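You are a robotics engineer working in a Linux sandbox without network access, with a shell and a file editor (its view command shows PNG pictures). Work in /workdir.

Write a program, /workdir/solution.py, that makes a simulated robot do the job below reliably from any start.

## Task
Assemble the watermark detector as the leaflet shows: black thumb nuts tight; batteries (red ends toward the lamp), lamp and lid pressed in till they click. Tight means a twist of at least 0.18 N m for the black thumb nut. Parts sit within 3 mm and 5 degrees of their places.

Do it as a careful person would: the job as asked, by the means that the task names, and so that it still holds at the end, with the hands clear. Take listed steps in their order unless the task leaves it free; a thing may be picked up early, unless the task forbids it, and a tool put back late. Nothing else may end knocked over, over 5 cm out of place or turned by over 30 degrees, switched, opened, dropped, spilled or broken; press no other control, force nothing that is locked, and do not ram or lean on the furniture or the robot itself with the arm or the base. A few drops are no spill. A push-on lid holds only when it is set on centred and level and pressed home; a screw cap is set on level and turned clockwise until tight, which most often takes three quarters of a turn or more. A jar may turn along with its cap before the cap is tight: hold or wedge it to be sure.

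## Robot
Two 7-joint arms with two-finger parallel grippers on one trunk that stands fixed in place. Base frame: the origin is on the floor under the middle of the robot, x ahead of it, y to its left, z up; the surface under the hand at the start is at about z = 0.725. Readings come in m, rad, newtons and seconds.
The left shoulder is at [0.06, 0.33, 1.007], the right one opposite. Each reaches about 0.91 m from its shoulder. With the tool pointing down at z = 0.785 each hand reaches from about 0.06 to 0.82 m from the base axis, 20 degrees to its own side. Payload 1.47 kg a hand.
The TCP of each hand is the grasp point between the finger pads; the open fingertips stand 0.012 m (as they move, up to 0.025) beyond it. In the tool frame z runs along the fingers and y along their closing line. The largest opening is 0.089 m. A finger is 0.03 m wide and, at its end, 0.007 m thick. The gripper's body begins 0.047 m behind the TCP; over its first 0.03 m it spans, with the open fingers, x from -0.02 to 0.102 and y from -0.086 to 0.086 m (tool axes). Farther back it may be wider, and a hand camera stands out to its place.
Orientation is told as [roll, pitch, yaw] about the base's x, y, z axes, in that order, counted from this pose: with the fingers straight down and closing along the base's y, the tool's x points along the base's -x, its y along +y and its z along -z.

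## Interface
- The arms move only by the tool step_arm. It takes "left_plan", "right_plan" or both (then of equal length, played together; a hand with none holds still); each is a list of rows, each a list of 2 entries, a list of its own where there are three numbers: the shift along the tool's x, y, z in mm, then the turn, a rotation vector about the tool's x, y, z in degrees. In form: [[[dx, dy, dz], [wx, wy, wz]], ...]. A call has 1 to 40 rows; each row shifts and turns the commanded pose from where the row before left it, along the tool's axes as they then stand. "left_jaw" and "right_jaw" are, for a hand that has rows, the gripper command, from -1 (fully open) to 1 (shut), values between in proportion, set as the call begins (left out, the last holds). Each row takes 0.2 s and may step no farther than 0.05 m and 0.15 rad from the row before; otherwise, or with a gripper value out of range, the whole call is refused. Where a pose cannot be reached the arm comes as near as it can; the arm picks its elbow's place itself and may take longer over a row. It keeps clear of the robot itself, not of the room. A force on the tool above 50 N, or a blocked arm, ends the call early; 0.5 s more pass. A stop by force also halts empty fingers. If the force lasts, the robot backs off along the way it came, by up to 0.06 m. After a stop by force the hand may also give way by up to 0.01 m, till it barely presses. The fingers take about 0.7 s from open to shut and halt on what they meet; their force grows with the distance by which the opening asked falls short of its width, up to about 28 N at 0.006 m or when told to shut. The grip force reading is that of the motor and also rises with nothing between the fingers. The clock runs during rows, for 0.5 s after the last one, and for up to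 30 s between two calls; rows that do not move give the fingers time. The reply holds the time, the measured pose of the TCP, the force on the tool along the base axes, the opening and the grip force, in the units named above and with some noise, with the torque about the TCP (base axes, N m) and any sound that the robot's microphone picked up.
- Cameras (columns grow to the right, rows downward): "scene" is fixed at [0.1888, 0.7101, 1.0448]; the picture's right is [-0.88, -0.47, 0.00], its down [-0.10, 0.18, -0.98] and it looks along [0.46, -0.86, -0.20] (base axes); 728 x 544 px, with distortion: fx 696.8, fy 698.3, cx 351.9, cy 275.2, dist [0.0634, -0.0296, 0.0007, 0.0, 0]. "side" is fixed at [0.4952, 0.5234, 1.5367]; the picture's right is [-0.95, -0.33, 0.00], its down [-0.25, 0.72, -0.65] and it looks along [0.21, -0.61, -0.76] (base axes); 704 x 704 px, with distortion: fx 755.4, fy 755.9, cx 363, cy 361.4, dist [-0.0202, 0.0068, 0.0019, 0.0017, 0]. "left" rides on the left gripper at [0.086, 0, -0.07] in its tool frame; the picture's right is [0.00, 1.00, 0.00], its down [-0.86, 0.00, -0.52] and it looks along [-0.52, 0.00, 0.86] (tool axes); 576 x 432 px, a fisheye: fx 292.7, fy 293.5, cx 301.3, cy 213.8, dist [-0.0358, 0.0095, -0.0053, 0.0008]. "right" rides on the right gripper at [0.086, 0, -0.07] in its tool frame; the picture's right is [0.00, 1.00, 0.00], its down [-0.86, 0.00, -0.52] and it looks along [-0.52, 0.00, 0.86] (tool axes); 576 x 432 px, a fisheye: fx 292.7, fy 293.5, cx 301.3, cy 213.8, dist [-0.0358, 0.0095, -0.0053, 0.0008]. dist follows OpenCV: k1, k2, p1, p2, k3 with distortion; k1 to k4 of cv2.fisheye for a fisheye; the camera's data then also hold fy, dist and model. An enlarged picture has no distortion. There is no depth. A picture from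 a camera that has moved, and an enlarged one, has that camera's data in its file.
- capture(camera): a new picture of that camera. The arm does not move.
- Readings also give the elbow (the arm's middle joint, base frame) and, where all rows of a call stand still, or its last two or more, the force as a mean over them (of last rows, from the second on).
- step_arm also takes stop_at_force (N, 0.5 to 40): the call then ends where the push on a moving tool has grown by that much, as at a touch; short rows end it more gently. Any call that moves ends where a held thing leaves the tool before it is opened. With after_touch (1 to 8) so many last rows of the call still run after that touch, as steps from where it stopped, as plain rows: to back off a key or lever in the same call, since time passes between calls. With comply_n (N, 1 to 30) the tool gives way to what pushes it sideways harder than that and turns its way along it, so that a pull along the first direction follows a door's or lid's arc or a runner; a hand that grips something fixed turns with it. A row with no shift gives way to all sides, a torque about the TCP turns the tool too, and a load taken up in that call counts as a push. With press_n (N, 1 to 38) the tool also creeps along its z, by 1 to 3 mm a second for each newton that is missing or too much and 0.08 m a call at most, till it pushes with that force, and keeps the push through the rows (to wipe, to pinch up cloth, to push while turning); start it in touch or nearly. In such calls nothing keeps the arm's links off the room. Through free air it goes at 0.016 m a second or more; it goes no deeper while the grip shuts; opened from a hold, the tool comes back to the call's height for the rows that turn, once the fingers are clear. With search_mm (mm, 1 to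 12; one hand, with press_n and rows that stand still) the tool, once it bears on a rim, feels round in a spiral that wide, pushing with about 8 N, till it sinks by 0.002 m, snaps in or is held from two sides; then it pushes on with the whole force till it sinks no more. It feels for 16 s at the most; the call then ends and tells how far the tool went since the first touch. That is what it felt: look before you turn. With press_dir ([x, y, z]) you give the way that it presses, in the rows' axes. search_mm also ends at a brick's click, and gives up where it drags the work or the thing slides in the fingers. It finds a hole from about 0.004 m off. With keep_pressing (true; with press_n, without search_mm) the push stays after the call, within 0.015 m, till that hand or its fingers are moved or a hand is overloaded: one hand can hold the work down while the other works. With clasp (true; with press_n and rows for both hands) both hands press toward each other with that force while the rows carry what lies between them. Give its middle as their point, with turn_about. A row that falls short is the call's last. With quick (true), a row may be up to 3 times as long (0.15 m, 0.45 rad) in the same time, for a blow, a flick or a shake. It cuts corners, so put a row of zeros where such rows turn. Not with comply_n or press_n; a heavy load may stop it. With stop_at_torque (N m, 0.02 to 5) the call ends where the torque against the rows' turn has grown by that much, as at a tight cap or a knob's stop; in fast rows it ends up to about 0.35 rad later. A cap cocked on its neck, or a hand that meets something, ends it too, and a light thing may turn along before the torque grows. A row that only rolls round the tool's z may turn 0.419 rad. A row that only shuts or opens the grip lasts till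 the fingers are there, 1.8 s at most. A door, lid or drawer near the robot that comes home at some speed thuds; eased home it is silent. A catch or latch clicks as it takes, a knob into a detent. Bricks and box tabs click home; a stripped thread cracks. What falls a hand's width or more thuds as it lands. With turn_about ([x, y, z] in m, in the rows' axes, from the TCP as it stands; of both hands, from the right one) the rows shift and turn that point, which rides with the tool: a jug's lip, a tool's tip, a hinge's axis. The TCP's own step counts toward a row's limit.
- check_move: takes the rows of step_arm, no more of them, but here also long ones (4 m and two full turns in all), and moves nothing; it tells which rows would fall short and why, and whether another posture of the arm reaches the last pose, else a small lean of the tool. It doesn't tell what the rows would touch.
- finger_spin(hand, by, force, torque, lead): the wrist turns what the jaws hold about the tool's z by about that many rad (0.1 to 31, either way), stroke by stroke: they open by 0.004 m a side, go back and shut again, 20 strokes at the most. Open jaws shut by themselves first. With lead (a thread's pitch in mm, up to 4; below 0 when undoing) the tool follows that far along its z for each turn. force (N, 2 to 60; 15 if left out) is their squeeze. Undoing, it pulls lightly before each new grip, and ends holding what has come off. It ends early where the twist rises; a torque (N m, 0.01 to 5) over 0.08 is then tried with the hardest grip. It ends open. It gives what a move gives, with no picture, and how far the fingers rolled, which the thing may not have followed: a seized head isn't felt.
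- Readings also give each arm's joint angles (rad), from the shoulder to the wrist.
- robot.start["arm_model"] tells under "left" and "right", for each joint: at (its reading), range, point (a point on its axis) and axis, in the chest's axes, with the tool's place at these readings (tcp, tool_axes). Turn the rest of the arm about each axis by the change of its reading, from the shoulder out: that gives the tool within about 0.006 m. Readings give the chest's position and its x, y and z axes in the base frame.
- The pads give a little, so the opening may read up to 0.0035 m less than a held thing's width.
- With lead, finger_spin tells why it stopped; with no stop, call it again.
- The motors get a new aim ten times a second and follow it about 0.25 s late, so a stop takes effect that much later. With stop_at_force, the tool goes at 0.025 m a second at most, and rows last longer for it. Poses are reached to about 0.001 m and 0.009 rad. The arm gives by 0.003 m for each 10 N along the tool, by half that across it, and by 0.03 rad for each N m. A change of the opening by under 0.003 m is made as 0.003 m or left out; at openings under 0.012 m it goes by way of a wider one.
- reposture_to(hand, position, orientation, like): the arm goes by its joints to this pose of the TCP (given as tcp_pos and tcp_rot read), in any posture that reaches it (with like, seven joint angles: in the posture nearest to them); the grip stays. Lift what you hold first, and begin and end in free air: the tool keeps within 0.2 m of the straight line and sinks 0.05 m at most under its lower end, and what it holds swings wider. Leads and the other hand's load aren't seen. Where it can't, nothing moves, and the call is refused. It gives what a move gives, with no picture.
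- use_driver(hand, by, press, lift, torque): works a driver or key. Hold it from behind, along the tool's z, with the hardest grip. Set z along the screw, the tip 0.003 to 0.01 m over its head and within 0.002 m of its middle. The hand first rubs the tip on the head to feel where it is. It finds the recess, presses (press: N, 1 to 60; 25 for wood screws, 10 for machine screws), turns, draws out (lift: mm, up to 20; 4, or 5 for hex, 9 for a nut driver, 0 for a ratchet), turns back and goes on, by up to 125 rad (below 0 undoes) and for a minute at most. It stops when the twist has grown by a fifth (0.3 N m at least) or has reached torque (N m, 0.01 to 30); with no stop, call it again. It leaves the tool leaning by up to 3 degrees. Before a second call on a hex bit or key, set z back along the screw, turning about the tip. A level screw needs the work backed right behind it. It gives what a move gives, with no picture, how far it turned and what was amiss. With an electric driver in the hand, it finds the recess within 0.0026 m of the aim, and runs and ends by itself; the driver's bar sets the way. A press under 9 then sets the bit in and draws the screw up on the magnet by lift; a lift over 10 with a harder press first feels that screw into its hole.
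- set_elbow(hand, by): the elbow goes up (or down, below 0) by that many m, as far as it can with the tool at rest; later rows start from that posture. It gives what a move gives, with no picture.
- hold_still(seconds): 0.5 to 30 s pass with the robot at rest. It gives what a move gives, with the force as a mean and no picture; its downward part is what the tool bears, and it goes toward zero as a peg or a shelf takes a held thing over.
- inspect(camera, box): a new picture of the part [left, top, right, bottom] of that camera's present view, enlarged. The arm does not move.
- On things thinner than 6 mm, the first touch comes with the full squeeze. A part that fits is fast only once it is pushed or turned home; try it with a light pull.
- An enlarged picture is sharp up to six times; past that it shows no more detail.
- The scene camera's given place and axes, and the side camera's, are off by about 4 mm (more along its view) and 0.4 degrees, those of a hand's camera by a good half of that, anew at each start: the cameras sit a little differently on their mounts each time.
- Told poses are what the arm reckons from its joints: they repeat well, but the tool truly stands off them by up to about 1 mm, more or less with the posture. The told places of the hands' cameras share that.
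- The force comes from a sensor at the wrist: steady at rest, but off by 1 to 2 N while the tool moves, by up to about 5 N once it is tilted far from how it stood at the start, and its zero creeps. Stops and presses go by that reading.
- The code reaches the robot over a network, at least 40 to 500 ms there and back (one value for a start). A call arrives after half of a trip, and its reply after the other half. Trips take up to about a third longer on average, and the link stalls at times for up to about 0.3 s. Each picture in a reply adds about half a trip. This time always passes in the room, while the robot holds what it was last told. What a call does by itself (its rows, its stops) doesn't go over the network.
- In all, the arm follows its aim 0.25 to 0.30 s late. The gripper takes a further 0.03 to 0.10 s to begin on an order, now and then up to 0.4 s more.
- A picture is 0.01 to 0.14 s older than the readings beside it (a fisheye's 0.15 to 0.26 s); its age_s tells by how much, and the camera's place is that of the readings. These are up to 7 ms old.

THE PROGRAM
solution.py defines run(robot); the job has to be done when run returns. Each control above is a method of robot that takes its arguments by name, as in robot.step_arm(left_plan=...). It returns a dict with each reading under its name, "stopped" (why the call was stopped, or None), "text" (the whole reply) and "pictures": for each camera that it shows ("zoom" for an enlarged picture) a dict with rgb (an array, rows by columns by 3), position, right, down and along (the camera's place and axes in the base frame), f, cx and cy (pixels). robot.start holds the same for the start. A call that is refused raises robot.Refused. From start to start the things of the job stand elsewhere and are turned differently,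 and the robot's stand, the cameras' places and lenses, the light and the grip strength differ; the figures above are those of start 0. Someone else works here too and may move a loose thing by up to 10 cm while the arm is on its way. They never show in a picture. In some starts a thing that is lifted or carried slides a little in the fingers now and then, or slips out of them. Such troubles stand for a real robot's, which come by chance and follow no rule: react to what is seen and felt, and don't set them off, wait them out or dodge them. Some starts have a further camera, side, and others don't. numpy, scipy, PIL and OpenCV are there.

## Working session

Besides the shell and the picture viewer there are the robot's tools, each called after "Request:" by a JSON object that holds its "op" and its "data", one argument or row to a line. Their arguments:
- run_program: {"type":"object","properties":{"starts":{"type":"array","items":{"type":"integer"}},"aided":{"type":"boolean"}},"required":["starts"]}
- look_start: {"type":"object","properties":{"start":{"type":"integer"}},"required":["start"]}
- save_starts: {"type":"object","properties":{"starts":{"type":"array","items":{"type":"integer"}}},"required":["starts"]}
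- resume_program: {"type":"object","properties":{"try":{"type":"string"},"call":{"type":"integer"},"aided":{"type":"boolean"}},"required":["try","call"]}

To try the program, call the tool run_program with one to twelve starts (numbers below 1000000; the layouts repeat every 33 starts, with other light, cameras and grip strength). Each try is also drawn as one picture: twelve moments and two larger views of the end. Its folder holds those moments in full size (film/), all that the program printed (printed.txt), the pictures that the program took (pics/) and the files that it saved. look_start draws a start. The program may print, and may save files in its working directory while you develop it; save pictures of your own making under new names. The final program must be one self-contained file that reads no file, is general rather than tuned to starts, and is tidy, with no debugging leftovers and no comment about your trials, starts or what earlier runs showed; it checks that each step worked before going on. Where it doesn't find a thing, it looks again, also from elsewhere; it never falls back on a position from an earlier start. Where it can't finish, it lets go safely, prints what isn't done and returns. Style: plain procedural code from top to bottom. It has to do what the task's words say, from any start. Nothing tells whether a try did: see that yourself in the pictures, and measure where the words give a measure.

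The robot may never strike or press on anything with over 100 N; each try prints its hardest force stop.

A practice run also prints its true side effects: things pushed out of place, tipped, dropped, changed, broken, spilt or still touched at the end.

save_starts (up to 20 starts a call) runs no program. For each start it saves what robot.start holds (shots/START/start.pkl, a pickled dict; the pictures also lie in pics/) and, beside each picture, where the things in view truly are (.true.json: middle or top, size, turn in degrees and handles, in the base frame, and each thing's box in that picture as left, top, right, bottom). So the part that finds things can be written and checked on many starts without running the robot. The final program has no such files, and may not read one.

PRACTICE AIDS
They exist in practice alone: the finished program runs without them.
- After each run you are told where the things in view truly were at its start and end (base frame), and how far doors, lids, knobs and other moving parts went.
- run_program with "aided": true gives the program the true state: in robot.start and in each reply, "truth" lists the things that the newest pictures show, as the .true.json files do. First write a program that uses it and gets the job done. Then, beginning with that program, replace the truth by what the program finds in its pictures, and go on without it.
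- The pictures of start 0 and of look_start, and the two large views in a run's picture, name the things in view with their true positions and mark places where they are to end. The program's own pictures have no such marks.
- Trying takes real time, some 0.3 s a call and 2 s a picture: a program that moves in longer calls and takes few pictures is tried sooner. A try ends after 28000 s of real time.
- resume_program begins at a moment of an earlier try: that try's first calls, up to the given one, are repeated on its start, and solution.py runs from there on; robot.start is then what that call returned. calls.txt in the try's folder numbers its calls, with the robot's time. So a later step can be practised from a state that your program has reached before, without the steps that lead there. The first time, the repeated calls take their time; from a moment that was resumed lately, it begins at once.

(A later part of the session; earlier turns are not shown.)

```bash
cd /workdir && cat src/d_motion.py src/f_find.py
```

```text
# ---------------------------------------------------------------- moving

world = SimpleNamespace()
FINGERS_DOWN = np.diag([-1.0, 1.0, -1.0, 1.0])
SHOULDER = {"left": np.array([0.06, 0.33, 1.007]), "right": np.array([0.06, -0.33, 1.007])}
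UPPER_ARM, FOREARM, WRIST_OFFSET, WRIST_TO_TCP = 0.2977, 0.3512, 0.076, 0.247
WIDE_OPEN = 0.089
TRAVEL = TABLE + 0.15
STILL = [[0.0, 0.0, 0.0], [0.0, 0.0, 0.0]]
MAP_LOW, MAP_HIGH, MAP_STEP = np.array([0.25, -0.8]), np.array([1.1, 0.65]), 5 * MM
LEAFLET_TOP, LEAFLET_LEAN = TABLE + 0.28, 0.36
# Outer points of the hand with its fingers shut; the first three of each side go along as they open.
HULL = np.array([(x, y * s, z) for s in (-1, 1) for x, y, z in (
    (-15, 11, 22), (15, 11, 22), (0, 46, -50), (0, 0, 25), (-27, 52, -47), (27, 52, -47), (112, 22, -62),
    (112, 22, -104), (70, 22, -62), (-56, 20, -80), (-48, 52, -140), (48, 52, -140))]) * MM
SPREAD = np.array([(0, s * (k < 3) / 2, 0) for s in (-1, 1) for k in range(12)])


def tool(hand):
    roll, pitch, yaw = world.reading[hand + "_tcp_rot"]
    return pose(world.reading[hand + "_tcp_pos"], yaw, pitch, roll) @ FINGERS_DOWN


def opening(hand):
    return world.reading[hand + "_finger_gap"]


def last_joint(hand):
    """The wrist's roll, counted the way that tightens a nut."""
    return world.reading[hand + "_joint angles"][6] * (1 if hand == "right" else -1)


def wrist(hand, position, z):
    """With the elbow up: the arm's stretch as a share of its length, the tool's x where the last joint is in the
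    middle of its range, and how well that is defined. In line with the forearm, the wrist stays the right way up."""
    flange = position - WRIST_TO_TCP * z - SHOULDER[hand]
    forearm = unit(flange)
    for _ in range(3):
        ahead = forearm - dot(forearm, z) * z + 8 * np.maximum(dot(forearm, z) - 0.88, 0) * (UP - dot(UP, z) * z)
        line = flange - WRIST_OFFSET * unit(ahead)
        length = norm(line, axis=-1, keepdims=True)
        bend = 0.22 + np.arccos(np.clip((length ** 2 + FOREARM ** 2 - UPPER_ARM ** 2) / (2 * length * FOREARM), -1, 1))
        forearm = unit(line) * np.cos(bend) - unit(UP - dot(UP, unit(line)) * unit(line)) * np.sin(bend)
    return length[..., 0] / (UPPER_ARM + FOREARM), unit(ahead), norm(ahead, axis=-1)


def roll_of(hand, T):
    ahead = wrist(hand, T[..., :3, 3], T[..., :3, 2])[1]
    return np.arctan2(-dot(ahead, T[..., :3, 1]), dot(ahead, T[..., :3, 0]))[..., 0]


def rolled(hand, position, z, roll):
    """The tool pose at this place, pointing along z, with the last joint rolled so far."""
    ahead = wrist(hand, np.array(position), z)[1]
    x = ahead * np.cos(roll) + np.cross(z, ahead) * np.sin(roll)
    T = np.eye(4)
    T[:3] = np.stack([x, np.cross(z, x), z, position], 1)
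    return T


def leaflet_room(tools, gaps=WIDE_OPEN):
    """How far the hand stays in front of the leaflets at these tool poses and openings."""
    points = (HULL + np.multiply.outer(gaps, SPREAD)) @ tools[..., :3, :3].swapaxes(-1, -2) + tools[..., None, :3, 3]
    column = np.clip(((points[..., 1] - MAP_LOW[1]) / MAP_STEP).astype(int), 0, len(world.leaflets) - 1)
    room = world.leaflets[column] + LEAFLET_LEAN * (points[..., 2] - TABLE) - points[..., 0]
    return np.maximum(room, points[..., 2] - LEAFLET_TOP).min(-1)


def crowding(room, fair, least=None):
    """What it costs to have so little room: steeply more below a fair amount, and infinite below the least."""
    cost = np.exp(-np.maximum(room - fair, 0) / (1.5 * fair)) + 8 * np.maximum(1 - room / fair, 0)
    return np.where(room > (least or fair), cost, np.inf)


def strain(hand, T):
    """What it costs the arm to hold these tool poses: 0 at ease, infinite out of reach."""
    stretch, ahead, defined = wrist(hand, T[..., :3, 3], T[..., :3, 2])
    roll = np.arccos(np.clip(dot(ahead, T[..., :3, 0])[..., 0], -1, 1))
    out = T[..., :3, 3] - WRIST_TO_TCP * T[..., :3, 2] - SHOULDER[hand]
    across = np.arctan2(-out[..., 1] * np.sign(SHOULDER[hand][1]), out[..., 0])
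    cost = np.maximum(stretch - 0.93, 0) * 25 + np.maximum(roll - 2.4, 0) * 3 + np.maximum(across - 0.6, 0) * 3
    return np.where((stretch < 0.985) & (roll < 2.85) & (defined > 0.3) & (across < 0.9), cost, np.inf)


def straight(start, end, step, turn=0.1):
    """Poses at even steps from start to end."""
    by = untwist(inv(start) @ end)
    count = int(max(norm(by[:3]) / step, norm(by[3:]) / turn)) + 1
    return [start @ twist(by * (i + 1) / count) for i in range(count)]


def swing(hand, start, end, step):
    """Poses from start to end that turn the way round which the last joint allows."""
    first, last = last_joint(hand) + wrap(roll_of(hand, start) - last_joint(hand)), roll_of(hand, end)
    tilt = norm(end[:3, 2] - start[:3, 2])
    count = int(max(norm(end[:3, 3] - start[:3, 3]) / step, abs(last - first) / 0.12, tilt / 0.08)) + 1
    path = []
    for share in np.arange(1, count + 1) / count:
        between = start + (end - start) * share
        T = rolled(hand, between[:3, 3], unit(between[:3, 2]), first + (last - first) * share)
        path += straight(path[-1] if path else start, T, 0.048, 0.145)
    return path


def play(hand, path, gap=None, settle=0, **options):
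    """Runs the hand along the poses; gap is the opening asked of the fingers. Tells whether it was stopped."""
    poses = [world.aim[hand]] + list(path)
    steps = [untwist(inv(a) @ b) for a, b in zip(poses, poses[1:])]
    rows = [[(s[:3] / MM).tolist(), (s[3:] / DEG).tolist()] for s in steps] + [STILL] * settle
    if gap is not None:
        options[hand + "_jaw"] = float(np.clip(1 - 2 * gap / WIDE_OPEN, -1, 1))
    for first in range(0, len(rows), 40):
        world.reading = world.robot.step_arm(**{hand + "_plan": rows[first:first + 40]}, **options)
        world.heard += [line for line in world.reading["text"].splitlines() if line.startswith("heard")]
        if world.reading["stopped"]:
            world.aim[hand] = tool(hand)
            return True
    world.aim[hand] = poses[-1]
    return False


def move(hand, target, step=0.03, **options):
    return play(hand, straight(world.aim[hand], target, step), **options)


def glide(hand, path, gap=None):
    """Runs through free air, where nothing should stop the hand, and comes to rest."""
    if play(hand, path, gap, settle=2):
        raise Trouble(f"the {hand} hand was stopped on its way ({world.reading['stopped']})")
    if norm(world.aim[hand][:3, 3] - tool(hand)[:3, 3]) > 2 * MM:
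        world.aim[hand] = tool(hand)


def rise(hand, height, gap=None):
    glide(hand, straight(world.aim[hand], shifted(world.aim[hand], UP * height), 0.012), gap)


def route(hand, target):
    """Up, across and down to the target; drawn back toward the robot where a leaflet is in the way."""
    start, step = world.aim[hand], 0.025 if world.held else 0.04
    near = untwist(inv(start) @ target)
    if norm(near[:2]) < 0.015 and norm(near[3:]) < 0.2:
        return straight(start, target, step / 2)
    first, last = (at_height(T, max(T[2, 3], TRAVEL)) for T in (start, target))
    for back in (0, 0.06, 0.12, 0.2):
        a, b = (shifted(T, (-np.clip(T[0, 3] - 0.5, 0, back), 0, 0)) for T in (first, last))
        across = swing(hand, a, b, step)
        if leaflet_room(np.array(across)).min() > 15 * MM:
            break
    if back:
        across = straight(first, a, step) + across + straight(b, last, step)
    return straight(start, first, step) + across + straight(last, target, step / 2)


def wound_up(hand):
    """The shoulder's first and third joints may turn against each other till one is at its end."""
    return np.abs(world.reading[hand + "_joint angles"])[[0, 2]].max() > 2.6


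def unwind(hand):
    place = SHOULDER[hand] * [1, 0.85, 1] + [0.46, 0, 0]
    glide(hand, route(hand, rolled(hand, place, -UP, np.clip(last_joint(hand), -2, 2))))
    for ahead in (0.05, 0.1, 0.0):
        try:
            world.reading = world.robot.set_elbow(hand=hand, by=0.2)
            like = np.array(world.reading[hand + "_joint angles"]) * [0, 0, 0, 1, 0, 1, 1]
            world.reading = world.robot.reposture_to(hand=hand, position=(place + [ahead, 0, 0]).tolist(),
                                                     orientation=world.reading[hand + "_tcp_rot"], like=like.tolist())
            break
        except world.robot.Refused as refusal:
            print(f"The {hand} arm did not change its posture: {refusal}")
    world.aim[hand] = tool(hand)


def travel(hand, target, gap=None):
    for last in (False, False, True):
        glide(hand, route(hand, target), gap)
        off = untwist(inv(tool(hand)) @ target)
        if wound_up(hand) and not last:
            unwind(hand)
        elif norm(off[:3]) < 4 * MM and norm(off[3:]) < 3 * DEG:
            return
        world.aim[hand] = tool(hand)
    raise Trouble(f"the {hand} hand did not get where it was sent")


def park(hand):
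    place = np.array([0.36, 0.44 * np.sign(SHOULDER[hand][1]), TABLE + 0.27])
    if norm(world.aim[hand][:3, 3] - place) > 0.02:
        glide(hand, route(hand, rolled(hand, place, -UP, np.clip(last_joint(hand), -2, 2))))


def use(hand):
    park("right" if hand == "left" else "left")
    world.active = hand


def home_in(hand, target, within=0.3 * MM, tries=6):
    """The joints stick and slip by about a millimetre: nudges the aim till the measured pose is on target."""
    for _ in range(tries):
        now = tool(hand)
        shift = target[:3, 3] - now[:3, 3]
        turn = Rotation.from_matrix(target[:3, :3] @ now[:3, :3].T).as_rotvec()
        if norm(shift[:2]) < within and abs(shift[2]) < 0.7 * MM and norm(turn) < 0.4 * DEG:
            return
        aim = shifted(world.aim[hand], shift * (1.0 if norm(shift) > 1.5 * MM else 0.7))
        aim[:3, :3] = Rotation.from_rotvec(0.8 * turn).as_matrix() @ aim[:3, :3]
        if move(hand, aim, 0.005, settle=1, stop_at_force=12):
            return


def lower(hand, by, force=5, step=0.002):
    """Goes straight down till it meets something; tells whether it did."""
    return move(hand, shifted(world.aim[hand], -UP * by), step, stop_at_force=force, settle=1)


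def look(hand, point=None, radius=None):
    """A view from the hand's camera: all of it, or enlarged round the point."""
    if point is None:
        picture = world.robot.capture(camera=hand)["pictures"][hand]
    else:
        camera = tool(hand) @ world.camera_in_tool[hand] @ world.mount[hand]
        lens = world.lens[hand]
        height, width = lens["rgb"].shape[:2]
        middle = pixels(SimpleNamespace(lens=lens, camera=camera), point)
        half = int(np.clip(lens["f"] * np.arctan2(radius, norm(point - camera[:3, 3])), 48, 170))
        u, v = (int(np.clip(m, half, size - half)) for m, size in zip(middle, (width, height)))
        picture = world.robot.inspect(camera=hand, box=[u - half, v - half, u + half, v + half])["pictures"]["zoom"]
    return make_view(picture, tool(hand), opening(hand), world.mount[hand], world.tint[hand])


def viewpoint(hand, point, distance, roll, tilt):
    """The tool pose, tilted away from the shoulder, from which the camera looks straight at the point."""
    z = unit((point - SHOULDER[hand]) * [1, 1, 0]) * np.sin(tilt) - UP * np.cos(tilt)
    T = rolled(hand, point - 0.1 * z, z, roll)
    return shifted(T, point - apply(T @ world.camera_in_tool[hand], UP * distance))


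def viewpoints(hand, point, distance):
    """The poses from which the hand can look at the point, in the order of their roll."""
    for tilt in np.array([0, 12, 24]) * DEG:
        poses = np.array([viewpoint(hand, point, distance, roll, tilt) for roll in np.arange(-2.6, 2.61, 0.2)])
        poses = poses[(strain(hand, poses) < 1.2) & (leaflet_room(poses) > 0.02) & (poses[:, 2, 3] > TABLE + 0.11)]
        if len(poses) > 14:
            break
    return poses


# ---------------------------------------------------------------- finding

OVERVIEW = [("left", 0.46, 0.2), ("left", 0.66, 0.16), ("right", 0.66, -0.22), ("right", 0.46, -0.26)]
CLOSER_LOOKS = [("right", 0.45, -0.42), ("right", 0.7, -0.42), ("right", 0.7, -0.18), ("right", 0.45, -0.12),
                ("left", 0.45, 0.08), ("left", 0.7, 0.06), ("left", 0.72, 0.3), ("left", 0.45, 0.3)]
SURE, FAINT = 0.45, 0.3


def begin(robot):
    world.robot, world.reading, world.heard = robot, robot.start, []
    world.aim = {hand: tool(hand) for hand in HANDS}
    world.lens = {hand: robot.start["pictures"][hand] for hand in HANDS}
    world.camera_in_tool = {hand: inv(tool(hand)) @ camera_of(world.lens[hand]) for hand in HANDS}
    world.mount = {hand: np.eye(4) for hand in HANDS}
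    world.base, world.held, world.active, world.placed, world.calibrated = None, None, HANDS[0], 0, []
    world.seatings, world.stands, world.loose, world.tint, world.last_seen = {}, [], [], {}, None
    world.fastened, world.handled, world.dismissed, world.tries, world.failed = set(), set(), [], [], []
    world.bare, world.paper, world.covered = np.zeros((3, *np.round((MAP_HIGH - MAP_LOW) / MAP_STEP).astype(int)), bool)
    for hand in HANDS:
        view = make_view(world.lens[hand], tool(hand), opening(hand), np.eye(4))
        world.tint[hand] = view.table
        note_table(view)


def note_table(view):
    """Adds the view to the map of the bare table; the leaflets stand where that ends at white paper."""
    tint, shown = top_view(view, plane(TABLE, MAP_LOW, MAP_HIGH - MAP_STEP / 2, MAP_STEP))
    world.bare |= binary_opening(shown & (likeness(tint, COLOUR_INDEX["table"]) > 0.3))
    world.paper |= shown & (likeness(tint, COLOUR_INDEX["white"]) > 0.3)
    patches = label(binary_opening(world.bare | binary_erosion(world.covered, iterations=2), iterations=2))[0]
    table = patches == np.bincount(patches.ravel(), patches.ravel() > 0).argmax()
    ends = grey_closing(np.where(table.any(0), len(table) - table[::-1].argmax(0), 0), 7)
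    papery = np.array([world.paper[end:end + 14, j].sum() > 2 and end > 0 for j, end in enumerate(ends)])
    papery = binary_opening(grey_closing(papery, 15), np.ones(15))
    world.leaflets = minimum_filter1d(np.where(papery, MAP_LOW[0] + (ends - 1) * MAP_STEP, 9.0), 7)


def missing():
    """The things still needed whose place is not known."""
    things = [BASE] * (world.base is None) + [step.thing for step in STEPS[world.placed:]]
    for part in world.loose:
        things.pop(next(k for k, thing in enumerate(things) if thing is part.thing))
    return things


def is_among(thing, things):
    return any(thing is other for other in things)


def companions(thing, T):
    """What goes with the thing at T and hides some of it."""
    if thing is BASE:
        return [(solids, T @ seat) for solids, seat in built(world.placed)[1:]]
    return [(STANDS[thing.name], T)] if thing is FILTER and T[2, 2] > 0.99 and T[2, 3] < TABLE + 36 * MM else []


def laid(T, resting):
    """The resting pose at the place and heading of T."""
    return pose((T[0, 3], T[1, 3], 0), heading(T @ inv(resting))) @ resting


def on_stand(thing, T, view):
    """Whether the thing's wooden rest shows under it."""
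    T, stand = laid(T, RESTINGS[thing.name][0]), SimpleNamespace(solids=STANDS[thing.name], half=1.3 * thing.half)
    return colour_match(stand, T, view, [(thing.solids, T)]) > 0.15


def recognise(thing, xy, view, restings):
    """The best fit of the thing, resting in one of these ways, near xy: its pose and score."""
    leeway, best, found = (10, 10, 1.5, 0.3, 0.3, 10), -np.inf, (None, 0.0)
    for resting in restings:
        for guess, _ in scan(thing, resting, xy, view, 12 * MM + 0.3 * thing.half.max()):
            others = companions(thing, guess)
            T, score = judge(thing, guess, [view], leeway, others)
            if 0.2 < score < 0.6:
                nearby = [shifted(guess, np.array([x, y, 0]) * MM) for x, y in product((-2, 2), repeat=2)]
                T, score = best_of([(T, score)] + [judge(thing, other, [view], leeway, others) for other in nearby])
            merit = score - 0.35 * (len(restings) > 1 and on_stand(thing, T, view) != (resting is restings[0]))
            if merit > best:
                best, found = merit, (laid(T, resting), score)
    return found


def fathom(thing, views, xy, known, seat):
    """The best fit of a thing near xy that may lie any way up: on the table, on something else or in its seat."""
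    def resting_fit(guess, resting):
        T, score = judge(thing, guess, views, (10, 10, 0.5, 0.3, 0.3, 10), known)
        return laid(T, resting), score, 1.15

    def free_fit(guess):
        T, score = judge(thing, guess, views, (5, 5, 5, 10, 10, 10), known)
        level = on_table(thing, levelled(T))
        lies_flat = norm(T[2, :3] - level[2, :3]) < 4 * DEG and abs(T[2, 3] - level[2, 3]) < 2 * MM
        if lies_flat:
            return resting_fit(level, shifted(level, level[:3, 3] * [-1, -1, 0]))
        propped_up = buried(apply(T, thing.edges[:, :3]), known, -4 * MM).any()
        return T, score * (1 if propped_up else 0.5), 1

    def merit(found):
        T, score, bonus = found
        shown = sum(outline(thing, T, view, known).count for view in views)
        points = apply(T, thing.edges[:, :3])
        sunk = buried(points, known) | (points[:, 2] < TABLE - 1.2 * MM)
        return score * bonus * shown ** 0.3 * np.exp(-5 * sunk.mean())

    middle = meeting_point(thing, views, xy, known)
    fits = [resting_fit(guess, resting) for resting in RESTINGS[thing.name] + distinct(thing, sides(thing))[1:]
            for guess, _ in scan(thing, resting, (xy + middle[:2]) / 2, views[0], 20 * MM)]
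    ups = sorted(product(range(-2, 3), repeat=3), key=lambda up: (abs(up[1]), -np.abs(up).max() / (norm(up) + 0.1)))
    attitudes = [twist(np.r_[0, 0, middle[2], Rotation.align_vectors([UP], [up])[0].as_rotvec()])
                 for up in ups if np.abs(up).max() == 2]
    guesses = [guess for T in distinct(thing, attitudes) for guess in scan(thing, T, middle[:2], views[0], 12 * MM)]
    fits += [free_fit(fit(thing, guess, views, [], (8, 8, 8, 15, 15, 15), (6, 4, 3))[0])
             for guess, _ in sorted(guesses, key=lambda guess: -guess[1])[:20]]
    fits += [free_fit(seat)] if norm(seat[:2, 3] - xy) < 30 * MM else []
    fits += [free_fit(T @ turn) for T, _, _ in sorted(fits, key=merit)[-2:] for turn in look_alikes(thing)]
    return max(fits, key=merit, default=(None, 0.0))[:2]


def credible(thing, T, score):
    """The base shows through the clear block, and its edges partly bear out a block that is not there."""
    return score - 0.3 * (thing is BLOCK and over_base(T[:3, 3]))


def next_seat(thing, count):
    return next(world.base @ seat_of(step) for step in STEPS[count:] if step.thing is thing)


def examine(hand, thing, xy, count):
    """Looks from two sides at a thing that has been out of control, with so many parts in the base; gives its pose and
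    score."""
    point = np.r_[xy, TABLE + 25 * MM]
    targets, views = viewpoints(hand, point, 0.21), []
    if not len(targets):
        return None, 0.0
    calibrate(hand)
    rolls = roll_of(hand, targets)
    first = np.abs(rolls - last_joint(hand)).argmin()
    for target in targets[[first, np.abs(np.abs(rolls - rolls[first]) - 2).argmin()]]:
        travel(hand, target, WIDE_OPEN)
        views.append(look(hand, point, norm(thing.half) + 35 * MM))
    T, score = fathom(thing, views, xy, surroundings() + assembly(count), next_seat(thing, count))
    return T, score and credible(thing, T, score)


def note_stand(thing, T):
    """A thing that lies as it does on its rest tells where that is."""
    if thing.name in STANDS and np.allclose(T[2], RESTINGS[thing.name][0][2], atol=[0.03, 0.03, 0.03, MM]):
        world.stands = [stand for stand in world.stands if norm(stand[1][:2, 3] - T[:2, 3]) > 12 * MM]
        world.stands.append((STANDS[thing.name], T))
        world.covered |= maximum_filter(footprint(world.stands[-1:]), 7)


def remember(thing, T):
    if thing is BASE:
        world.base = T
    else:
        world.loose.append(SimpleNamespace(thing=thing, pose=T))
    world.covered |= maximum_filter(footprint([(thing.solids, T)]), 11 if thing is BASE else 7)
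    note_stand(thing, T)


def occupied(xy, within, kind=None):
    """Whether a known part, of this kind or of any, is so near."""
    parts = [(part.thing, part.pose) for part in world.loose]
    parts += [(step.thing, world.base @ seat_of(step)) for step in STEPS[:world.placed] if world.base is not None]
    return any(norm(xy - T[:2, 3]) < within for thing, T in parts if kind is None or thing is kind)


def look_for(hand, x, y, height, tilt=31 * DEG):
    """Looks down on this part of the table for whatever is missing; each likely patch gets a closer look."""
    use(hand)
    target = viewpoint(hand, np.array([x, y, TABLE]), height, 0.0, tilt)
    while (strain(hand, target) > 1 or leaflet_room(target) < 0.02) and target[0, 3] > 0.35:
        target = shifted(target, (-0.02, 0, 0))
    travel(hand, target, None if world.held and world.held.hand == hand else WIDE_OPEN)
    view = look(hand)
    low, high = np.maximum(np.array([x, y]) - height, MAP_LOW), np.minimum(np.array([x, y]) + height, MAP_HIGH)
    things = {thing.name: thing for thing in missing()}
    for thing in [things[name] for name in things if name not in world.handled]:
        for xy in blobs(thing, view, low, high, [])[:4]:
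            if is_among(thing, missing()) and not occupied(xy, 15 * MM):
                close = look(hand, np.r_[xy, TABLE + 15 * MM], norm(thing.half) + 25 * MM)
                T, score = recognise(thing, xy, close, RESTINGS[thing.name])
                if score > SURE and not occupied(T[:2, 3], 13 * MM):
                    remember(thing, T)
    note_table(view)
    for thing in [things[name] for name in things if name in world.handled and world.base is not None]:
        spots = blobs(thing, view, low, high, surroundings() + assembly(world.placed))[:2]
        for xy in [*spots, next_seat(thing, world.placed)[:2, 3]]:
            if is_among(thing, missing()) and sum(norm(xy - other) < 30 * MM for other in world.dismissed) < 2:
                T, score = examine(hand, thing, xy, world.placed)
                if score > SURE and not occupied(T[:2, 3], 10 * MM, thing):
                    remember(thing, T)
                world.dismissed.append(xy)


def find(things):
    """Looks where something was last seen, then all over the table, until these things are found."""
    places = [place + (0.38,) for place in OVERVIEW] + [place + (0.28, 10 * DEG) for place in CLOSER_LOOKS]
    if world.last_seen is not None:
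        x, y = world.last_seen[:2]
        places.sort(key=lambda place: (place[3] < 0.3, np.hypot(place[1] - x, place[2] - y)))
        hand = "left" if y > 0 else "right"
        places = [(hand, x + 0.02, y, 0.28), (hand, x, y, 0.28, 0.0)] + places
    world.dismissed = []
    for place in places:
        if any(is_among(thing, missing()) for thing in things):
            look_for(*place)
    lacking = [thing.name for thing in things if is_among(thing, missing())]
    if lacking:
        world.handled |= set(lacking) - {BASE.name}
        raise Trouble("found no " + " and no ".join(lacking))


def fit_base(view, others):
    """Brings the base's pose up to date from a view of it."""
    guess = pose((world.base[0, 3], world.base[1, 3], TABLE), heading(world.base))
    T, share = fit(BASE, guess, [view], others, (3, 3, 0.4, 0.03, 0.03, 2))
    if share < 0.6:
        wider = fit(BASE, guess, [view], others, (10, 10, 0.4, 0.03, 0.03, 6), (9, 6, 3, 1.6, 0.9, 0.6))
        T, share = best_of([(T, share), wider])
    if share < 0.35:
        world.last_seen, world.base = world.base[:3, 3], None
        raise Trouble("the base is not where it was")
    world.base = T


def calibrate(hand):
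    """Finds how the camera truly sits on the hand, from views of the base from several sides."""
    middle = apply(world.base, UP * PLATE * MM)
    targets = viewpoints(hand, middle, 0.24)
    if len(targets) < 8 or hand in world.calibrated:
        return
    use(hand)
    sights = []
    for target in targets[np.linspace(0, len(targets) - 1, 4).astype(int)][::1 if last_joint(hand) < 0 else -1]:
        travel(hand, target, WIDE_OPEN)
        view = look(hand, middle, 0.11)
        guesses = [world.base] + [T for T, _ in scan(BASE, RESTINGS[BASE.name][0], middle[:2], view, 25 * MM)]
        T, share = best_of(fit(BASE, guess, [view], companions(BASE, guess), (10, 10, 10, 3, 3, 3),
                               (6, 3, 1.6, 0.9, 0.6, 0.6)) for guess in guesses)
        if share > 0.5:
            sights.append((view.told, inv(view.camera) @ T))
    if len(sights) < 4:
        world.last_seen, world.base = middle, None
        raise Trouble("the base is not where it was")

    def errors(x):
        base, scale = pose((x[6], x[7], TABLE), x[8]), np.repeat([0.4 * MM, 0.003], 3)
        rows = [untwist(inv(base) @ told @ twist(x[:6]) @ seen) / scale for told, seen in sights]
        return np.concatenate(rows + [x[:6] / np.repeat([4 * MM, 0.005], 3)])

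    x = least_squares(errors, np.r_[np.zeros(6), world.base[:2, 3], heading(world.base)], loss="soft_l1", x_scale=MM).x
    world.mount[hand], world.base = twist(x[:6]), pose((x[6], x[7], TABLE), x[8])
    world.calibrated.append(hand)
```

```bash
cd /workdir && cat src/e_plan.py
```

```text
# ---------------------------------------------------------------- planning

# seat: the part's middle in the base's frame; rim: how far above its seat it may first touch something;
# rest: how far above its seat it stays until it is pressed or screwed home. All in millimetres.
Step = namedtuple("Step", "thing seat rim rest clicks")
STEPS = [
    Step(STAMP, (POCKET, 0, PLATE + 4), 16, 0, False),
    Step(BLOCK, (POCKET, 0, PLATE + 18), 8, 0, False),
    Step(FRAME, (POCKET, 0, PLATE + 31), 16, 0, False),
    Step(NUT, (POCKET, -POST, PLATE + 40.5), 10, 6, False),
    Step(NUT, (POCKET, POST, PLATE + 40.5), 10, 6, False),
    Step(FILTER, (SLOT, 0, PLATE + 21), 16, 0, False),
    Step(LAMP, (SOCKET, 0, PLATE + 16), 6, 1.3, True),
    Step(BATTERY, (TRAY, -9.5, PLATE + 7), 9, 4.6, True),
    Step(BATTERY, (TRAY, 9.5, PLATE + 7), 9, 4.6, True),
    Step(LID, (TRAY, 0, PLATE + 9.5), 14, 1.5, True),
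]
TILTS = np.array([0, 15, -15, 30, -30, 45, 60]) * DEG
PAD = np.array([(x, 0, -z) for x in np.linspace(-15, 15, 16) for z in range(38)]) * MM
CAMERA_AND_WRIST = [box((70, 112), (-22, 22), (-104, -62), "finger"), box((27, 90), (-9, 9), (-150, -85), "finger"),
                    box((-48, 48), (-52, 52), (-300, -130), "finger")]
# Where the fingers can take hold of the base: how far along it, the width there, and the height of their tips.
HANDLES = [(33, 54.8, PLATE + 5), (SOCKET, 36.8, PLATE + 1.8), (TRAY - 8, 40, PLATE + 1.8)]
# The axes along which a thing may be gripped, and what each costs; other things may be gripped along any.
GRIP_AXES = {FRAME.name: {0: 0}, NUT.name: {0: 0, 1: 0}, FILTER.name: {0: 2, 1: 0, 2: 0}, LAMP.name: {1: 0, 2: 0},
             BATTERY.name: {0: 0, 1: 2, 2: 2}}
# How far off their middle things may be gripped, in millimetres, and what each millimetre costs.
ASIDES = {FILTER.name: ((0, -6, 6, -12, 12), 0.03), BATTERY.name: ((0, -6, 6), 0.03), NUT.name: ((0, -4, -7), 0.25),
          FRAME.name: ((0, -16, 16, -32, 32), 0.08)}
ABOVE_SWITCH = box((-50, -29), (-48, -32), (PLATE, PLATE + 40), "red")
DETOUR, SLIDE, TURN_OVER = 3.0, 2.0, 30.0
SPARE = 11 * MM  # how much wider than a thing the fingers are as they come down on it


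def seat_of(step):
    return pose(np.array(step.seat) * MM)


def built(count):
    """The solids of the base with its first parts in, in the base's frame."""
    return [(BASE.solids, np.eye(4))] + [(step.thing.solids, seat_of(step)) for step in STEPS[:count]]


def assembly(count):
    return [(solids, world.base @ T) for solids, T in built(count)]


def over_base(point):
    return np.all(np.abs(apply(inv(world.base), point)[:2]) < BASE.half[:2])


def off_seat(number, T):
    """The shift and the turn by which the part at T is off its seat."""
    step = STEPS[number]
    offs = [untwist(inv(world.base @ seat_of(step)) @ T @ turn) for turn in symmetries(step.thing)]
    return min(offs, key=lambda off: norm(off[3:])) * [1, 1, 1, step.thing is not BATTERY, 1, 1]


def surroundings(part=None):
    """What stands on the table apart from the base and this part."""
    return [(other.thing.solids, other.pose) for other in world.loose if other is not part] + world.stands


def clearance(tools, gaps, bodies):
    """The least distance between the hand, at each of these poses and openings, and the bodies."""
    room = np.full(len(tools), np.inf)
    near = [(s, T) for solids, T in bodies for s in solids if len(tools)
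            and norm(tools[:, :2, 3] - apply(T, s.centre)[:2], axis=1).min() < 0.17 + norm(s.half)]
    if not near:
        return room
    centres = np.array([apply(T, s.centre) for s, T in near])
    frames, halves = np.array([T[:3, :3] for _, T in near]), np.array([s.half for s, _ in near])
    gaps = np.broadcast_to(np.round(gaps, 4), room.shape)
    for gap in np.unique(gaps):
        hand = gripper(min(gap, WIDE_OPEN)) + CAMERA_AND_WRIST
        middle, half = np.array([s.centre for s in hand]).T, np.array([s.half for s in hand]).T
        chosen = np.flatnonzero(gaps == gap)
        for some in np.array_split(chosen, 1 + len(chosen) * len(centres) // 4000):
            R, p = tools[some, None, :3, :3], tools[some, None, :3, 3]
            theirs = frames.swapaxes(-1, -2) @ R
            mine = np.broadcast_to(np.eye(3), theirs.shape)
            crossed = np.cross(mine[..., None, :], theirs[..., None, :, :]).reshape(theirs.shape[:2] + (9, 3))
            axes = np.concatenate([mine, theirs, unit(crossed)], 2)
            apart = axes @ ((centres - p)[..., None, :] @ R).swapaxes(-1, -2) - axes @ middle
            extent = np.abs(axes @ theirs.swapaxes(-1, -2)) @ halves[..., None] + np.abs(axes) @ half
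            room[some] = (np.abs(apart) - extent).max(2).min((1, 2))
    return room


def footprint(bodies):
    """The map's cells that lie under the bodies."""
    grid = np.zeros(world.bare.shape, np.uint8)
    for solids, T in bodies:
        for s in solids:
            corners = apply(T, s.centre + s.half * np.array(list(product((-1, 1), repeat=3))))[:, :2]
            cells = np.round((corners - MAP_LOW) / MAP_STEP)[:, ::-1].astype(np.int32)
            cv2.fillConvexPoly(grid, cv2.convexHull(cells), 1)
    return grid > 0


def room_map(bodies):
    """For each cell of the map, the distance to the bodies, to anything unknown and to the table's edge."""
    in_front = MAP_LOW[0] + np.arange(len(world.bare))[:, None] * MAP_STEP < world.leaflets
    return distance_transform_edt((world.bare | world.covered) & in_front & ~footprint(bodies)) * MAP_STEP


def room_at(room, points):
    cells = np.clip(np.round((points[..., :2] - MAP_LOW) / MAP_STEP).astype(int), 0, np.array(room.shape) - 1)
    return room[cells[..., 0], cells[..., 1]]


def lean_cost(tools):
    """The fingers should close level, and neither the camera nor the wrist may come down to the table."""
    tilt, slant = np.arcsin(np.clip(tools[..., 2, 0], -1, 1)), np.abs(tools[..., 2, 1])
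    fine = (slant < 0.6) & (tools[..., 2, 2] < 0) & (tilt > -33 * DEG) & (tilt < 63 * DEG)
    return np.where(fine, (tilt / 0.6) ** 2 + (slant / 0.25) ** 2, np.inf)


def tips_over_table(tools, widths):
    up = tools[..., 2, :]
    return (up[..., 3] + up[..., 2] * reach_of_tips(widths) - np.abs(up[..., 0]) * 15 * MM
            - np.abs(up[..., 1]) * (widths / 2 + 13 * MM) - TABLE)


def holds(thing, T):
    """Ways to grip the thing as it lies level at T: tool pose in its own frame, width and cost."""
    for k, cost in GRIP_AXES.get(thing.name, {0: 0, 1: 0, 2: 0}).items():
        if abs(T[2, k]) > 0.5:
            continue
        width, height, depths, turns = 2 * thing.half[k], half_height(thing, T), (13, 10, 6.5, 3), (0, 180)
        if thing is NUT and abs(T[2, 2]) > 0.5:
            turns = [a + b for a in (0, 180) for b in range(0, 90, 15)]
        elif thing is NUT or (thing is BATTERY and k > 0 and abs(T[2, 0]) < 0.5):
            height, depths = 0, (6.5, 3, 1.6)  # lying on its side, it is touched at half its height only
        depths = [d * MM for d in depths if d * MM < T[2, 3] + height - TABLE - 0.9 * MM]
        asides, rate = ASIDES.get(thing.name, ((0, -9, 9), 0.25))
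        for turn, tilt, depth, aside in product(turns, TILTS, depths, asides):
            hand = pose(yaw=np.arctan2(T[1, k], T[0, k]) + (turn - 90) * DEG, pitch=tilt) @ FINGERS_DOWN
            pad = apply(hand, PAD + UP * reach_of_tips(width))
            lift = height - depth - pad[:, 2].min()
            middle = pad[pad[:, 2] + lift < height].mean(0)
            hand[:3, 3] = T[:3, 3] + [-middle[0], -middle[1], lift] + aside * MM * unit(hand[:3, 0] * [1, 1, 0])
            wanted = min(depths[0], (10 if thing in (NUT, BATTERY) else 13) * MM)
            yield inv(T) @ hand, width, cost + ((depth - wanted) / (6 * MM)) ** 2 + abs(aside) * rate


def bite(thing, grips, widths):
    """How far the pads reach over the thing; a round one is touched along its axis only."""
    body, grid = thing.solids[0], np.array(list(product(np.linspace(-1, 1, 5), repeat=3)))
    points = grid * thing.half if body.axis is None else body.centre + grid * body.half * np.eye(3)[body.axis]
    local = (points - grips[:, None, :3, 3]) @ grips[:, :3, :3]
    return np.minimum(15 * MM - np.abs(local[..., 0]), reach_of_tips(widths)[:, None] - local[..., 2]).max(1)


def grasps(thing, start, *goals):
    """The ways to grip the thing at start. They also serve to set it down at the goals, where the fingertips may come
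    to the table a little before it does."""
    rows = [row for T in (start, *goals) for row in holds(thing, levelled(T))]
    grip, width, cost = (np.array([row[k] for row in rows]) for k in range(3))
    grip = grip.reshape(-1, 4, 4)
    cost = np.where(bite(thing, grip, width) > 1.4 * MM, cost, np.inf)
    for T, least in [(start, 0.5)] + [(goal, -7) for goal in goals]:
        height = tips_over_table(T @ grip, width) / MM
        cost = cost + np.where(height > least, lean_cost(T @ grip) + 0.6 * np.maximum(0.5 - height, 0), np.inf)
    keep = np.unique(np.round(grip, 4) + 0.0, axis=0, return_index=True)[1] if rows else np.arange(0)
    keep = keep[np.isfinite(cost[keep])]
    return SimpleNamespace(grip=grip[keep], width=width[keep], cost=cost[keep])


def letting_go(width):
    return np.maximum(width + 6 * MM, 14 * MM)


def seatings(number, T):
    """The grasps of a part lying at T with which the fingers have room at its seat."""
    step = STEPS[number]
    key = (number, tuple(np.round(T[2, :3], 2)), round((T[2, 3] - TABLE) / MM))
    if key not in world.seatings:
        ways = grasps(step.thing, T)
        seats = seat_of(step) @ np.array(symmetries(step.thing))
        tools = seats[:, None] @ ways.grip
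        lean = lean_cost(tools)
        i, j = np.nonzero((lean < (0.01 if step.thing is NUT else np.inf)) & (np.abs(tools[..., 2, 1]) < 0.1))
        raised = pose(UP * (step.rest + (step.thing is BATTERY) * 1.8) * MM) @ tools[i, j]
        gaps = ways.width[j], letting_go(ways.width[j])
        room = np.minimum(*(clearance(raised, gap, built(number)) for gap in gaps))
        cost = ways.cost[j] + lean[i, j] + crowding(room, 0.8 * MM)
        i, j, cost = (x[np.isfinite(cost)] for x in (i, j, cost))
        world.seatings[key] = SimpleNamespace(grip=ways.grip[j], width=ways.width[j], seat=seats[i], cost=cost)
    return world.seatings[key]


def effort(tools, gaps=WIDE_OPEN):
    """For each hand, the cost of working at these tool poses and of coming down to them."""
    high = tools.copy()
    high[..., 2, 3] = TRAVEL
    crowded = crowding(leaflet_room(tools, gaps), 8 * MM, MM)
    return np.array([(strain(hand, tools) + strain(hand, high)) / 2 + crowded for hand in HANDS])


def picking_costs(T, ways, bodies):
    """For each hand, the cost of gripping a thing at T in these ways; those that have just failed cost more."""
    grips, index = np.unique(np.round(ways.grip, 6), axis=0, return_inverse=True)
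    widths = np.zeros(len(grips))
    widths[index.ravel()] = ways.width
    tools, gaps = T @ grips, widths + SPARE
    costs = effort(tools, gaps + 8 * MM) + crowding(clearance(tools, gaps, bodies), 2 * MM, 0.5 * MM)
    return (costs + sum(2 * (norm(tools - failed, axis=(1, 2)) < 0.1) for failed in world.failed))[:, index.ravel()]


def seating_effort(number, tools):
    """A nut is turned all the way round, so the hand needs room at every roll."""
    if STEPS[number].thing is NUT:
        return effort(tools) + crowding(leaflet_room(tools).min(-1, keepdims=True, initial=1), 8 * MM)
    return effort(tools)


def alike(tools, costs):
    """Of the tool poses that are turned alike, one for all, and for each hand the least of their costs."""
    _, first, group = np.unique(np.round(tools[:, :3, :3], 2) + 0.0, axis=0, return_index=True, return_inverse=True)
    least = np.full((2, len(first)), np.inf)
    np.minimum.at(least, (slice(None), group.ravel()), costs)
    return tools[first], least[:, None]


def cheapest(costs, ways, **more):
    """The best of the ways by its costs for each hand; the hand that is at work already is slightly preferred."""
    costs = costs + np.array([[0.2 * (hand != world.active)] for hand in HANDS])
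    if not np.isfinite(costs).any():
        return None
    h, k = np.unravel_index(costs.argmin(), costs.shape)
    return SimpleNamespace(**{**{name: values[k] for name, values in vars(ways).items()}, **more,
                              "hand": HANDS[h], "cost": costs[h, k]})


def direct_way(number, part):
    """How one hand can take the part to its seat; None if none can."""
    ways = seatings(number, part.pose)
    if not len(ways.cost):
        return None
    costs = ways.cost + picking_costs(part.pose, ways, surroundings(part) + assembly(number))
    return cheapest(costs + seating_effort(number, world.base @ ways.seat @ ways.grip), ways, part=part, goal=None)


def free_places(part, side):
    """Poses at which the part can be set down with this side up, those near the base and with much room first."""
    room = room_map(surroundings(part) + assembly(0))
    spots = MAP_LOW + np.argwhere(room > norm(part.thing.half) + 15 * MM) * MAP_STEP
    middle = (world.base[:2, 3] + [0.45, 0]) / 2
    costs = norm(spots - middle, axis=1) - 2 * np.minimum(room_at(room, spots), 0.075)
    chosen = []
    for spot in spots[np.argsort(costs)[:3000]]:
        if len(chosen) < 10 and all(norm(spot - other) > 0.05 for other in chosen):
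            chosen.append(spot)
    if not chosen:
        raise Trouble(f"there is no free place for the {part.thing.name}")
    return np.array([pose(np.r_[spot, 0], yaw) @ side for spot in chosen for yaw in np.arange(0, 360, 20) * DEG])


def quarter_turns(thing, T):
    """How many times the fingers have to turn the thing over till it stands as it will in its seat."""
    upright = max((T @ turn)[2, 2] for turn in symmetries(thing))
    return round(np.arccos(np.clip(upright, -1, 1)) / (np.pi / 2)) + (thing is LAMP and abs(T[2, 1]) > 0.7)


def onward(number, side):
    """The grasps that bring a part lying on this side nearer to its seat, with all that they cost each hand."""
    thing, ways = STEPS[number].thing, seatings(number, side)
    costs = ways.cost + seating_effort(number, world.base @ ways.seat @ ways.grip)
    if np.isfinite(costs).any():
        return [(ways, costs)]
    turns = quarter_turns(thing, side)
    nearer = [grasps(thing, side, other) for other in sides(thing) if quarter_turns(thing, other) == turns - 1]
    return [(ways, np.tile(ways.cost + TURN_OVER * turns, (2, 1))) for ways in nearer if len(ways.cost)]


def detour(number, part, side):
    """How one hand can set the part down on this side where a hand can take it further; None if none can."""
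    first = grasps(part.thing, part.pose, side)
    if not len(first.cost):
        return None
    bodies, goals, after = surroundings(part) + assembly(number), free_places(part, side), onward(number, side)
    picking = first.cost + picking_costs(part.pose, first, bodies)

    def roughly(ways, costs):
        grips, least = alike(ways.grip, costs)
        return (least + effort(goals[:, None] @ grips)).min((0, 2))

    rough = roughly(first, picking) + np.min([roughly(*way) for way in after] + [np.full(len(goals), np.inf)], 0)
    rough += np.arange(len(goals)) * 0.002
    options = []
    for k in np.argsort(rough)[:np.isfinite(rough).sum()]:
        way = cheapest(picking + picking_costs(goals[k], first, bodies), first, part=part, goal=goals[k])
        if way:
            way.cost += DETOUR + min((costs + picking_costs(goals[k], ways, bodies)).min() for ways, costs in after)
            options += [way] * int(way.cost < np.inf)
        if len(options) == 6:
            break
    return best_way(options)


def best_way(ways):
    return min((way for way in ways if way and way.cost < np.inf), key=lambda way: way.cost, default=None)


def choose(number, parts):
    """The best way to go on with this step, with one of these parts."""
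    thing = STEPS[number].thing
    way = best_way(direct_way(number, part) for part in parts)
    if way and way.cost < DETOUR + 1:
        return way
    return best_way([way] + [detour(number, part, side) for part in parts for side in sides(thing)
                             if quarter_turns(thing, side) <= max(quarter_turns(thing, part.pose), not way)])


def outlook(number, bases):
    """What the steps from this one on would cost with the base at each of these places."""
    total, parts = np.zeros(len(bases)), list(world.loose)
    for n, step in list(enumerate(STEPS))[number:]:
        k = next((k for k, part in enumerate(parts) if part.thing is step.thing), None)
        part = None if k is None else parts.pop(k)
        T = part.pose if part and len(seatings(n, part.pose).cost) else RESTINGS[step.thing.name][0]
        ways, possible = seatings(n, T), np.isfinite(total)
        picking = np.minimum(picking_costs(T, ways, surroundings(part)), DETOUR * (1 + (step.thing is FILTER)))
        tools, least = alike(ways.seat @ ways.grip, ways.cost + picking)
        total[possible] += (least + seating_effort(n, bases[possible, None] @ tools)).min((0, 2))
    return total


def between(start, end, share):
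    return pose(start[:3, 3] + (end[:3, 3] - start[:3, 3]) * share,
                heading(start) + wrap(heading(end) - heading(start)) * share)


def tips_at(point, yaw, tilt, gap, depth):
    """The tool pose at which the fingertips, up to this depth, are centred on the point and reach down to it."""
    hand = pose(yaw=yaw, pitch=tilt) @ FINGERS_DOWN
    pad = apply(hand, PAD + UP * reach_of_tips(gap))
    lowest = pad[pad[:, 2] < pad[:, 2].min() + depth]
    return shifted(hand, point - np.r_[lowest[:, :2].mean(0), lowest[:, 2].min()])


def shoving(number, part):
    """How the closed fingertips can push the part on: into its seat if it lies nearly there, else to where it has room.
    It is kept away from the switch. None if there is no way."""
    bodies, middle, off = surroundings(part) + assembly(number), part.pose[:3, 3], off_seat(number, part.pose)
    points = apply(part.pose, np.array(list(product(np.linspace(-1, 1, 7), repeat=3))) * part.thing.half)
    shifts = np.array([pose(yaw=heading(world.base) + turn)[:3, 0] * length * MM
                       for turn in np.arange(0, 360, 15) * DEG for length in (30, 50, 75, 100, 130, 160)])
    swept = points + shifts[:, None, None] * np.linspace(0, 1, 14)[:, None, None]
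    room, on_top = (room_at(room_map(these), swept[:, -1]).min(1) for these in (bodies, []))
    costs = (60 * buried(swept, bodies + [([ABOVE_SWITCH], world.base)]).mean(2).max(1) + 10 * norm(shifts, axis=1)
             + 0.15 * np.maximum(45 - room / MM, 0) + crowding(on_top, 10 * MM))
    if norm(off[:2]) < 12 * MM and norm(off[3:]) < 20 * DEG:
        inward = unit(np.array([off[4], -off[3]]) * 30 * MM - off[:2]) * max(norm(off[:2]), 2 * MM)
        shifts, costs = np.r_[shifts, [world.base[:3, :2] @ inward]], np.r_[costs, -10]
    rows = []
    for k in np.argsort(costs)[:40]:
        ahead = unit(shifts[k])
        path = points[np.abs((points - middle) @ np.cross(UP, ahead)) < 15.5 * MM]
        rear = ((path - middle) @ ahead).min()
        top = path[(path - middle) @ ahead < rear + 4 * MM, 2].max()
        for depth, spare, side, tilt in product((4, 7, 13), (11, 18), (-90, 90), TILTS[:5]):
            tips = np.r_[(middle + ahead * (rear - spare * MM))[:2], max(top - depth * MM, TABLE + MM)]
            start = tips_at(tips, np.arctan2(ahead[1], ahead[0]) + side * DEG, tilt, 0.0, 0.5 * MM)
            rows.append((start, shifts[k] + ahead * (5 + spare - 11) * MM, costs[k] + 8 / depth + 0.05 * spare))
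    start, shift, cost = map(np.array, zip(*rows))
    tools = np.array([[shifted(T, by * share) for T, by in zip(start, shift)] for share in np.linspace(0, 1, 6)])
    room = np.min([clearance(at, 0.0, bodies) for at in tools]
                  + [clearance(start, 0.0, [(part.thing.solids, part.pose)])], 0)
    cost += 3 * lean_cost(start) + crowding(room, MM)
    return cheapest(cost + effort(tools, 0.0).max(1), SimpleNamespace(start=start, shift=shift))


def handles(number):
    """The grasps of the base, in its own frame, with room for the fingers."""
    grip, width, cost = map(np.array, zip(*[
        (tips_at(np.array([along, 0, low]) * MM, side, tilt, width * MM, 5 * MM), width * MM,
         (tilt / 0.6) ** 2 + 0.5 * (low < PLATE + 3))
        for (along, width, low), side, tilt in product(HANDLES, (0, np.pi), TILTS[:5])]))
    cost += np.where(clearance(grip, width + 10 * MM, built(number)) > 0.5 * MM, 0, np.inf)
    return SimpleNamespace(grip=grip, width=width, cost=cost)


def better_place(number):
    """How to slide the base to where the remaining steps go better; None if it is best left where it is."""
    present = outlook(number, world.base[None])[0]
    if present < 2 * SLIDE + 0.5 * (len(STEPS) - number):
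        return None
    offsets = np.array(list(product(np.arange(-0.16, 0.01, 0.02), np.arange(-0.12, 0.13, 0.02),
                                    np.arange(-90, 91, 15) * DEG)))
    goals = np.array([pose(world.base[:3, 3] + [x, y, 0], heading(world.base) + turn) for x, y, turn in offsets])
    paths = np.array([[between(world.base, goal, share) for share in np.linspace(0, 1, 13)] for goal in goals])
    rim = BASE.edges[(BASE.edges[:, 14] == 0) & (BASE.edges[:, 2] < 5.5 * MM)][::4, :3] * [1.02, 1.04, 0]
    room = room_at(room_map(surroundings()), rim @ paths[..., :3, :3].swapaxes(-1, -2) + paths[..., None, :3, 3]).min(2)
    clear = room[:, 1:].min(1) >= np.clip(room[0, 0], MAP_STEP, 15 * MM)
    goals, paths, offsets, room = (x[clear] for x in (goals, paths, offsets, room))
    ways = handles(number)
    tools = paths[:, ::2, None] @ ways.grip
    sliding = ways.cost + effort(tools).max(2)
    sliding[np.array([np.abs(np.diff(roll_of(hand, tools), axis=1)).max(1) > 2 for hand in HANDS])] = np.inf
    costs = SLIDE + 15 * norm(offsets[:, :2], axis=1) + np.abs(offsets[:, 2]) + 0.5 * sliding.min((0, 2))
    costs += 40 * np.maximum(0.04 - room[:, -1], 0)
    some = np.flatnonzero(np.isfinite(costs))
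    totals = np.full(len(goals), np.inf)
    totals[some] = costs[some] + outlook(number, goals[some])
    for k in np.argsort(totals)[:10]:
        crowded = clearance(tools[k].reshape(-1, 4, 4), np.tile(ways.width, 7) + 10 * MM, surroundings())
        way = cheapest(sliding[:, k] + crowding(crowded.reshape(7, -1).min(0), 4 * MM), ways, goal=goals[k])
        if way and totals[k] < present:
            return way
    return None
```

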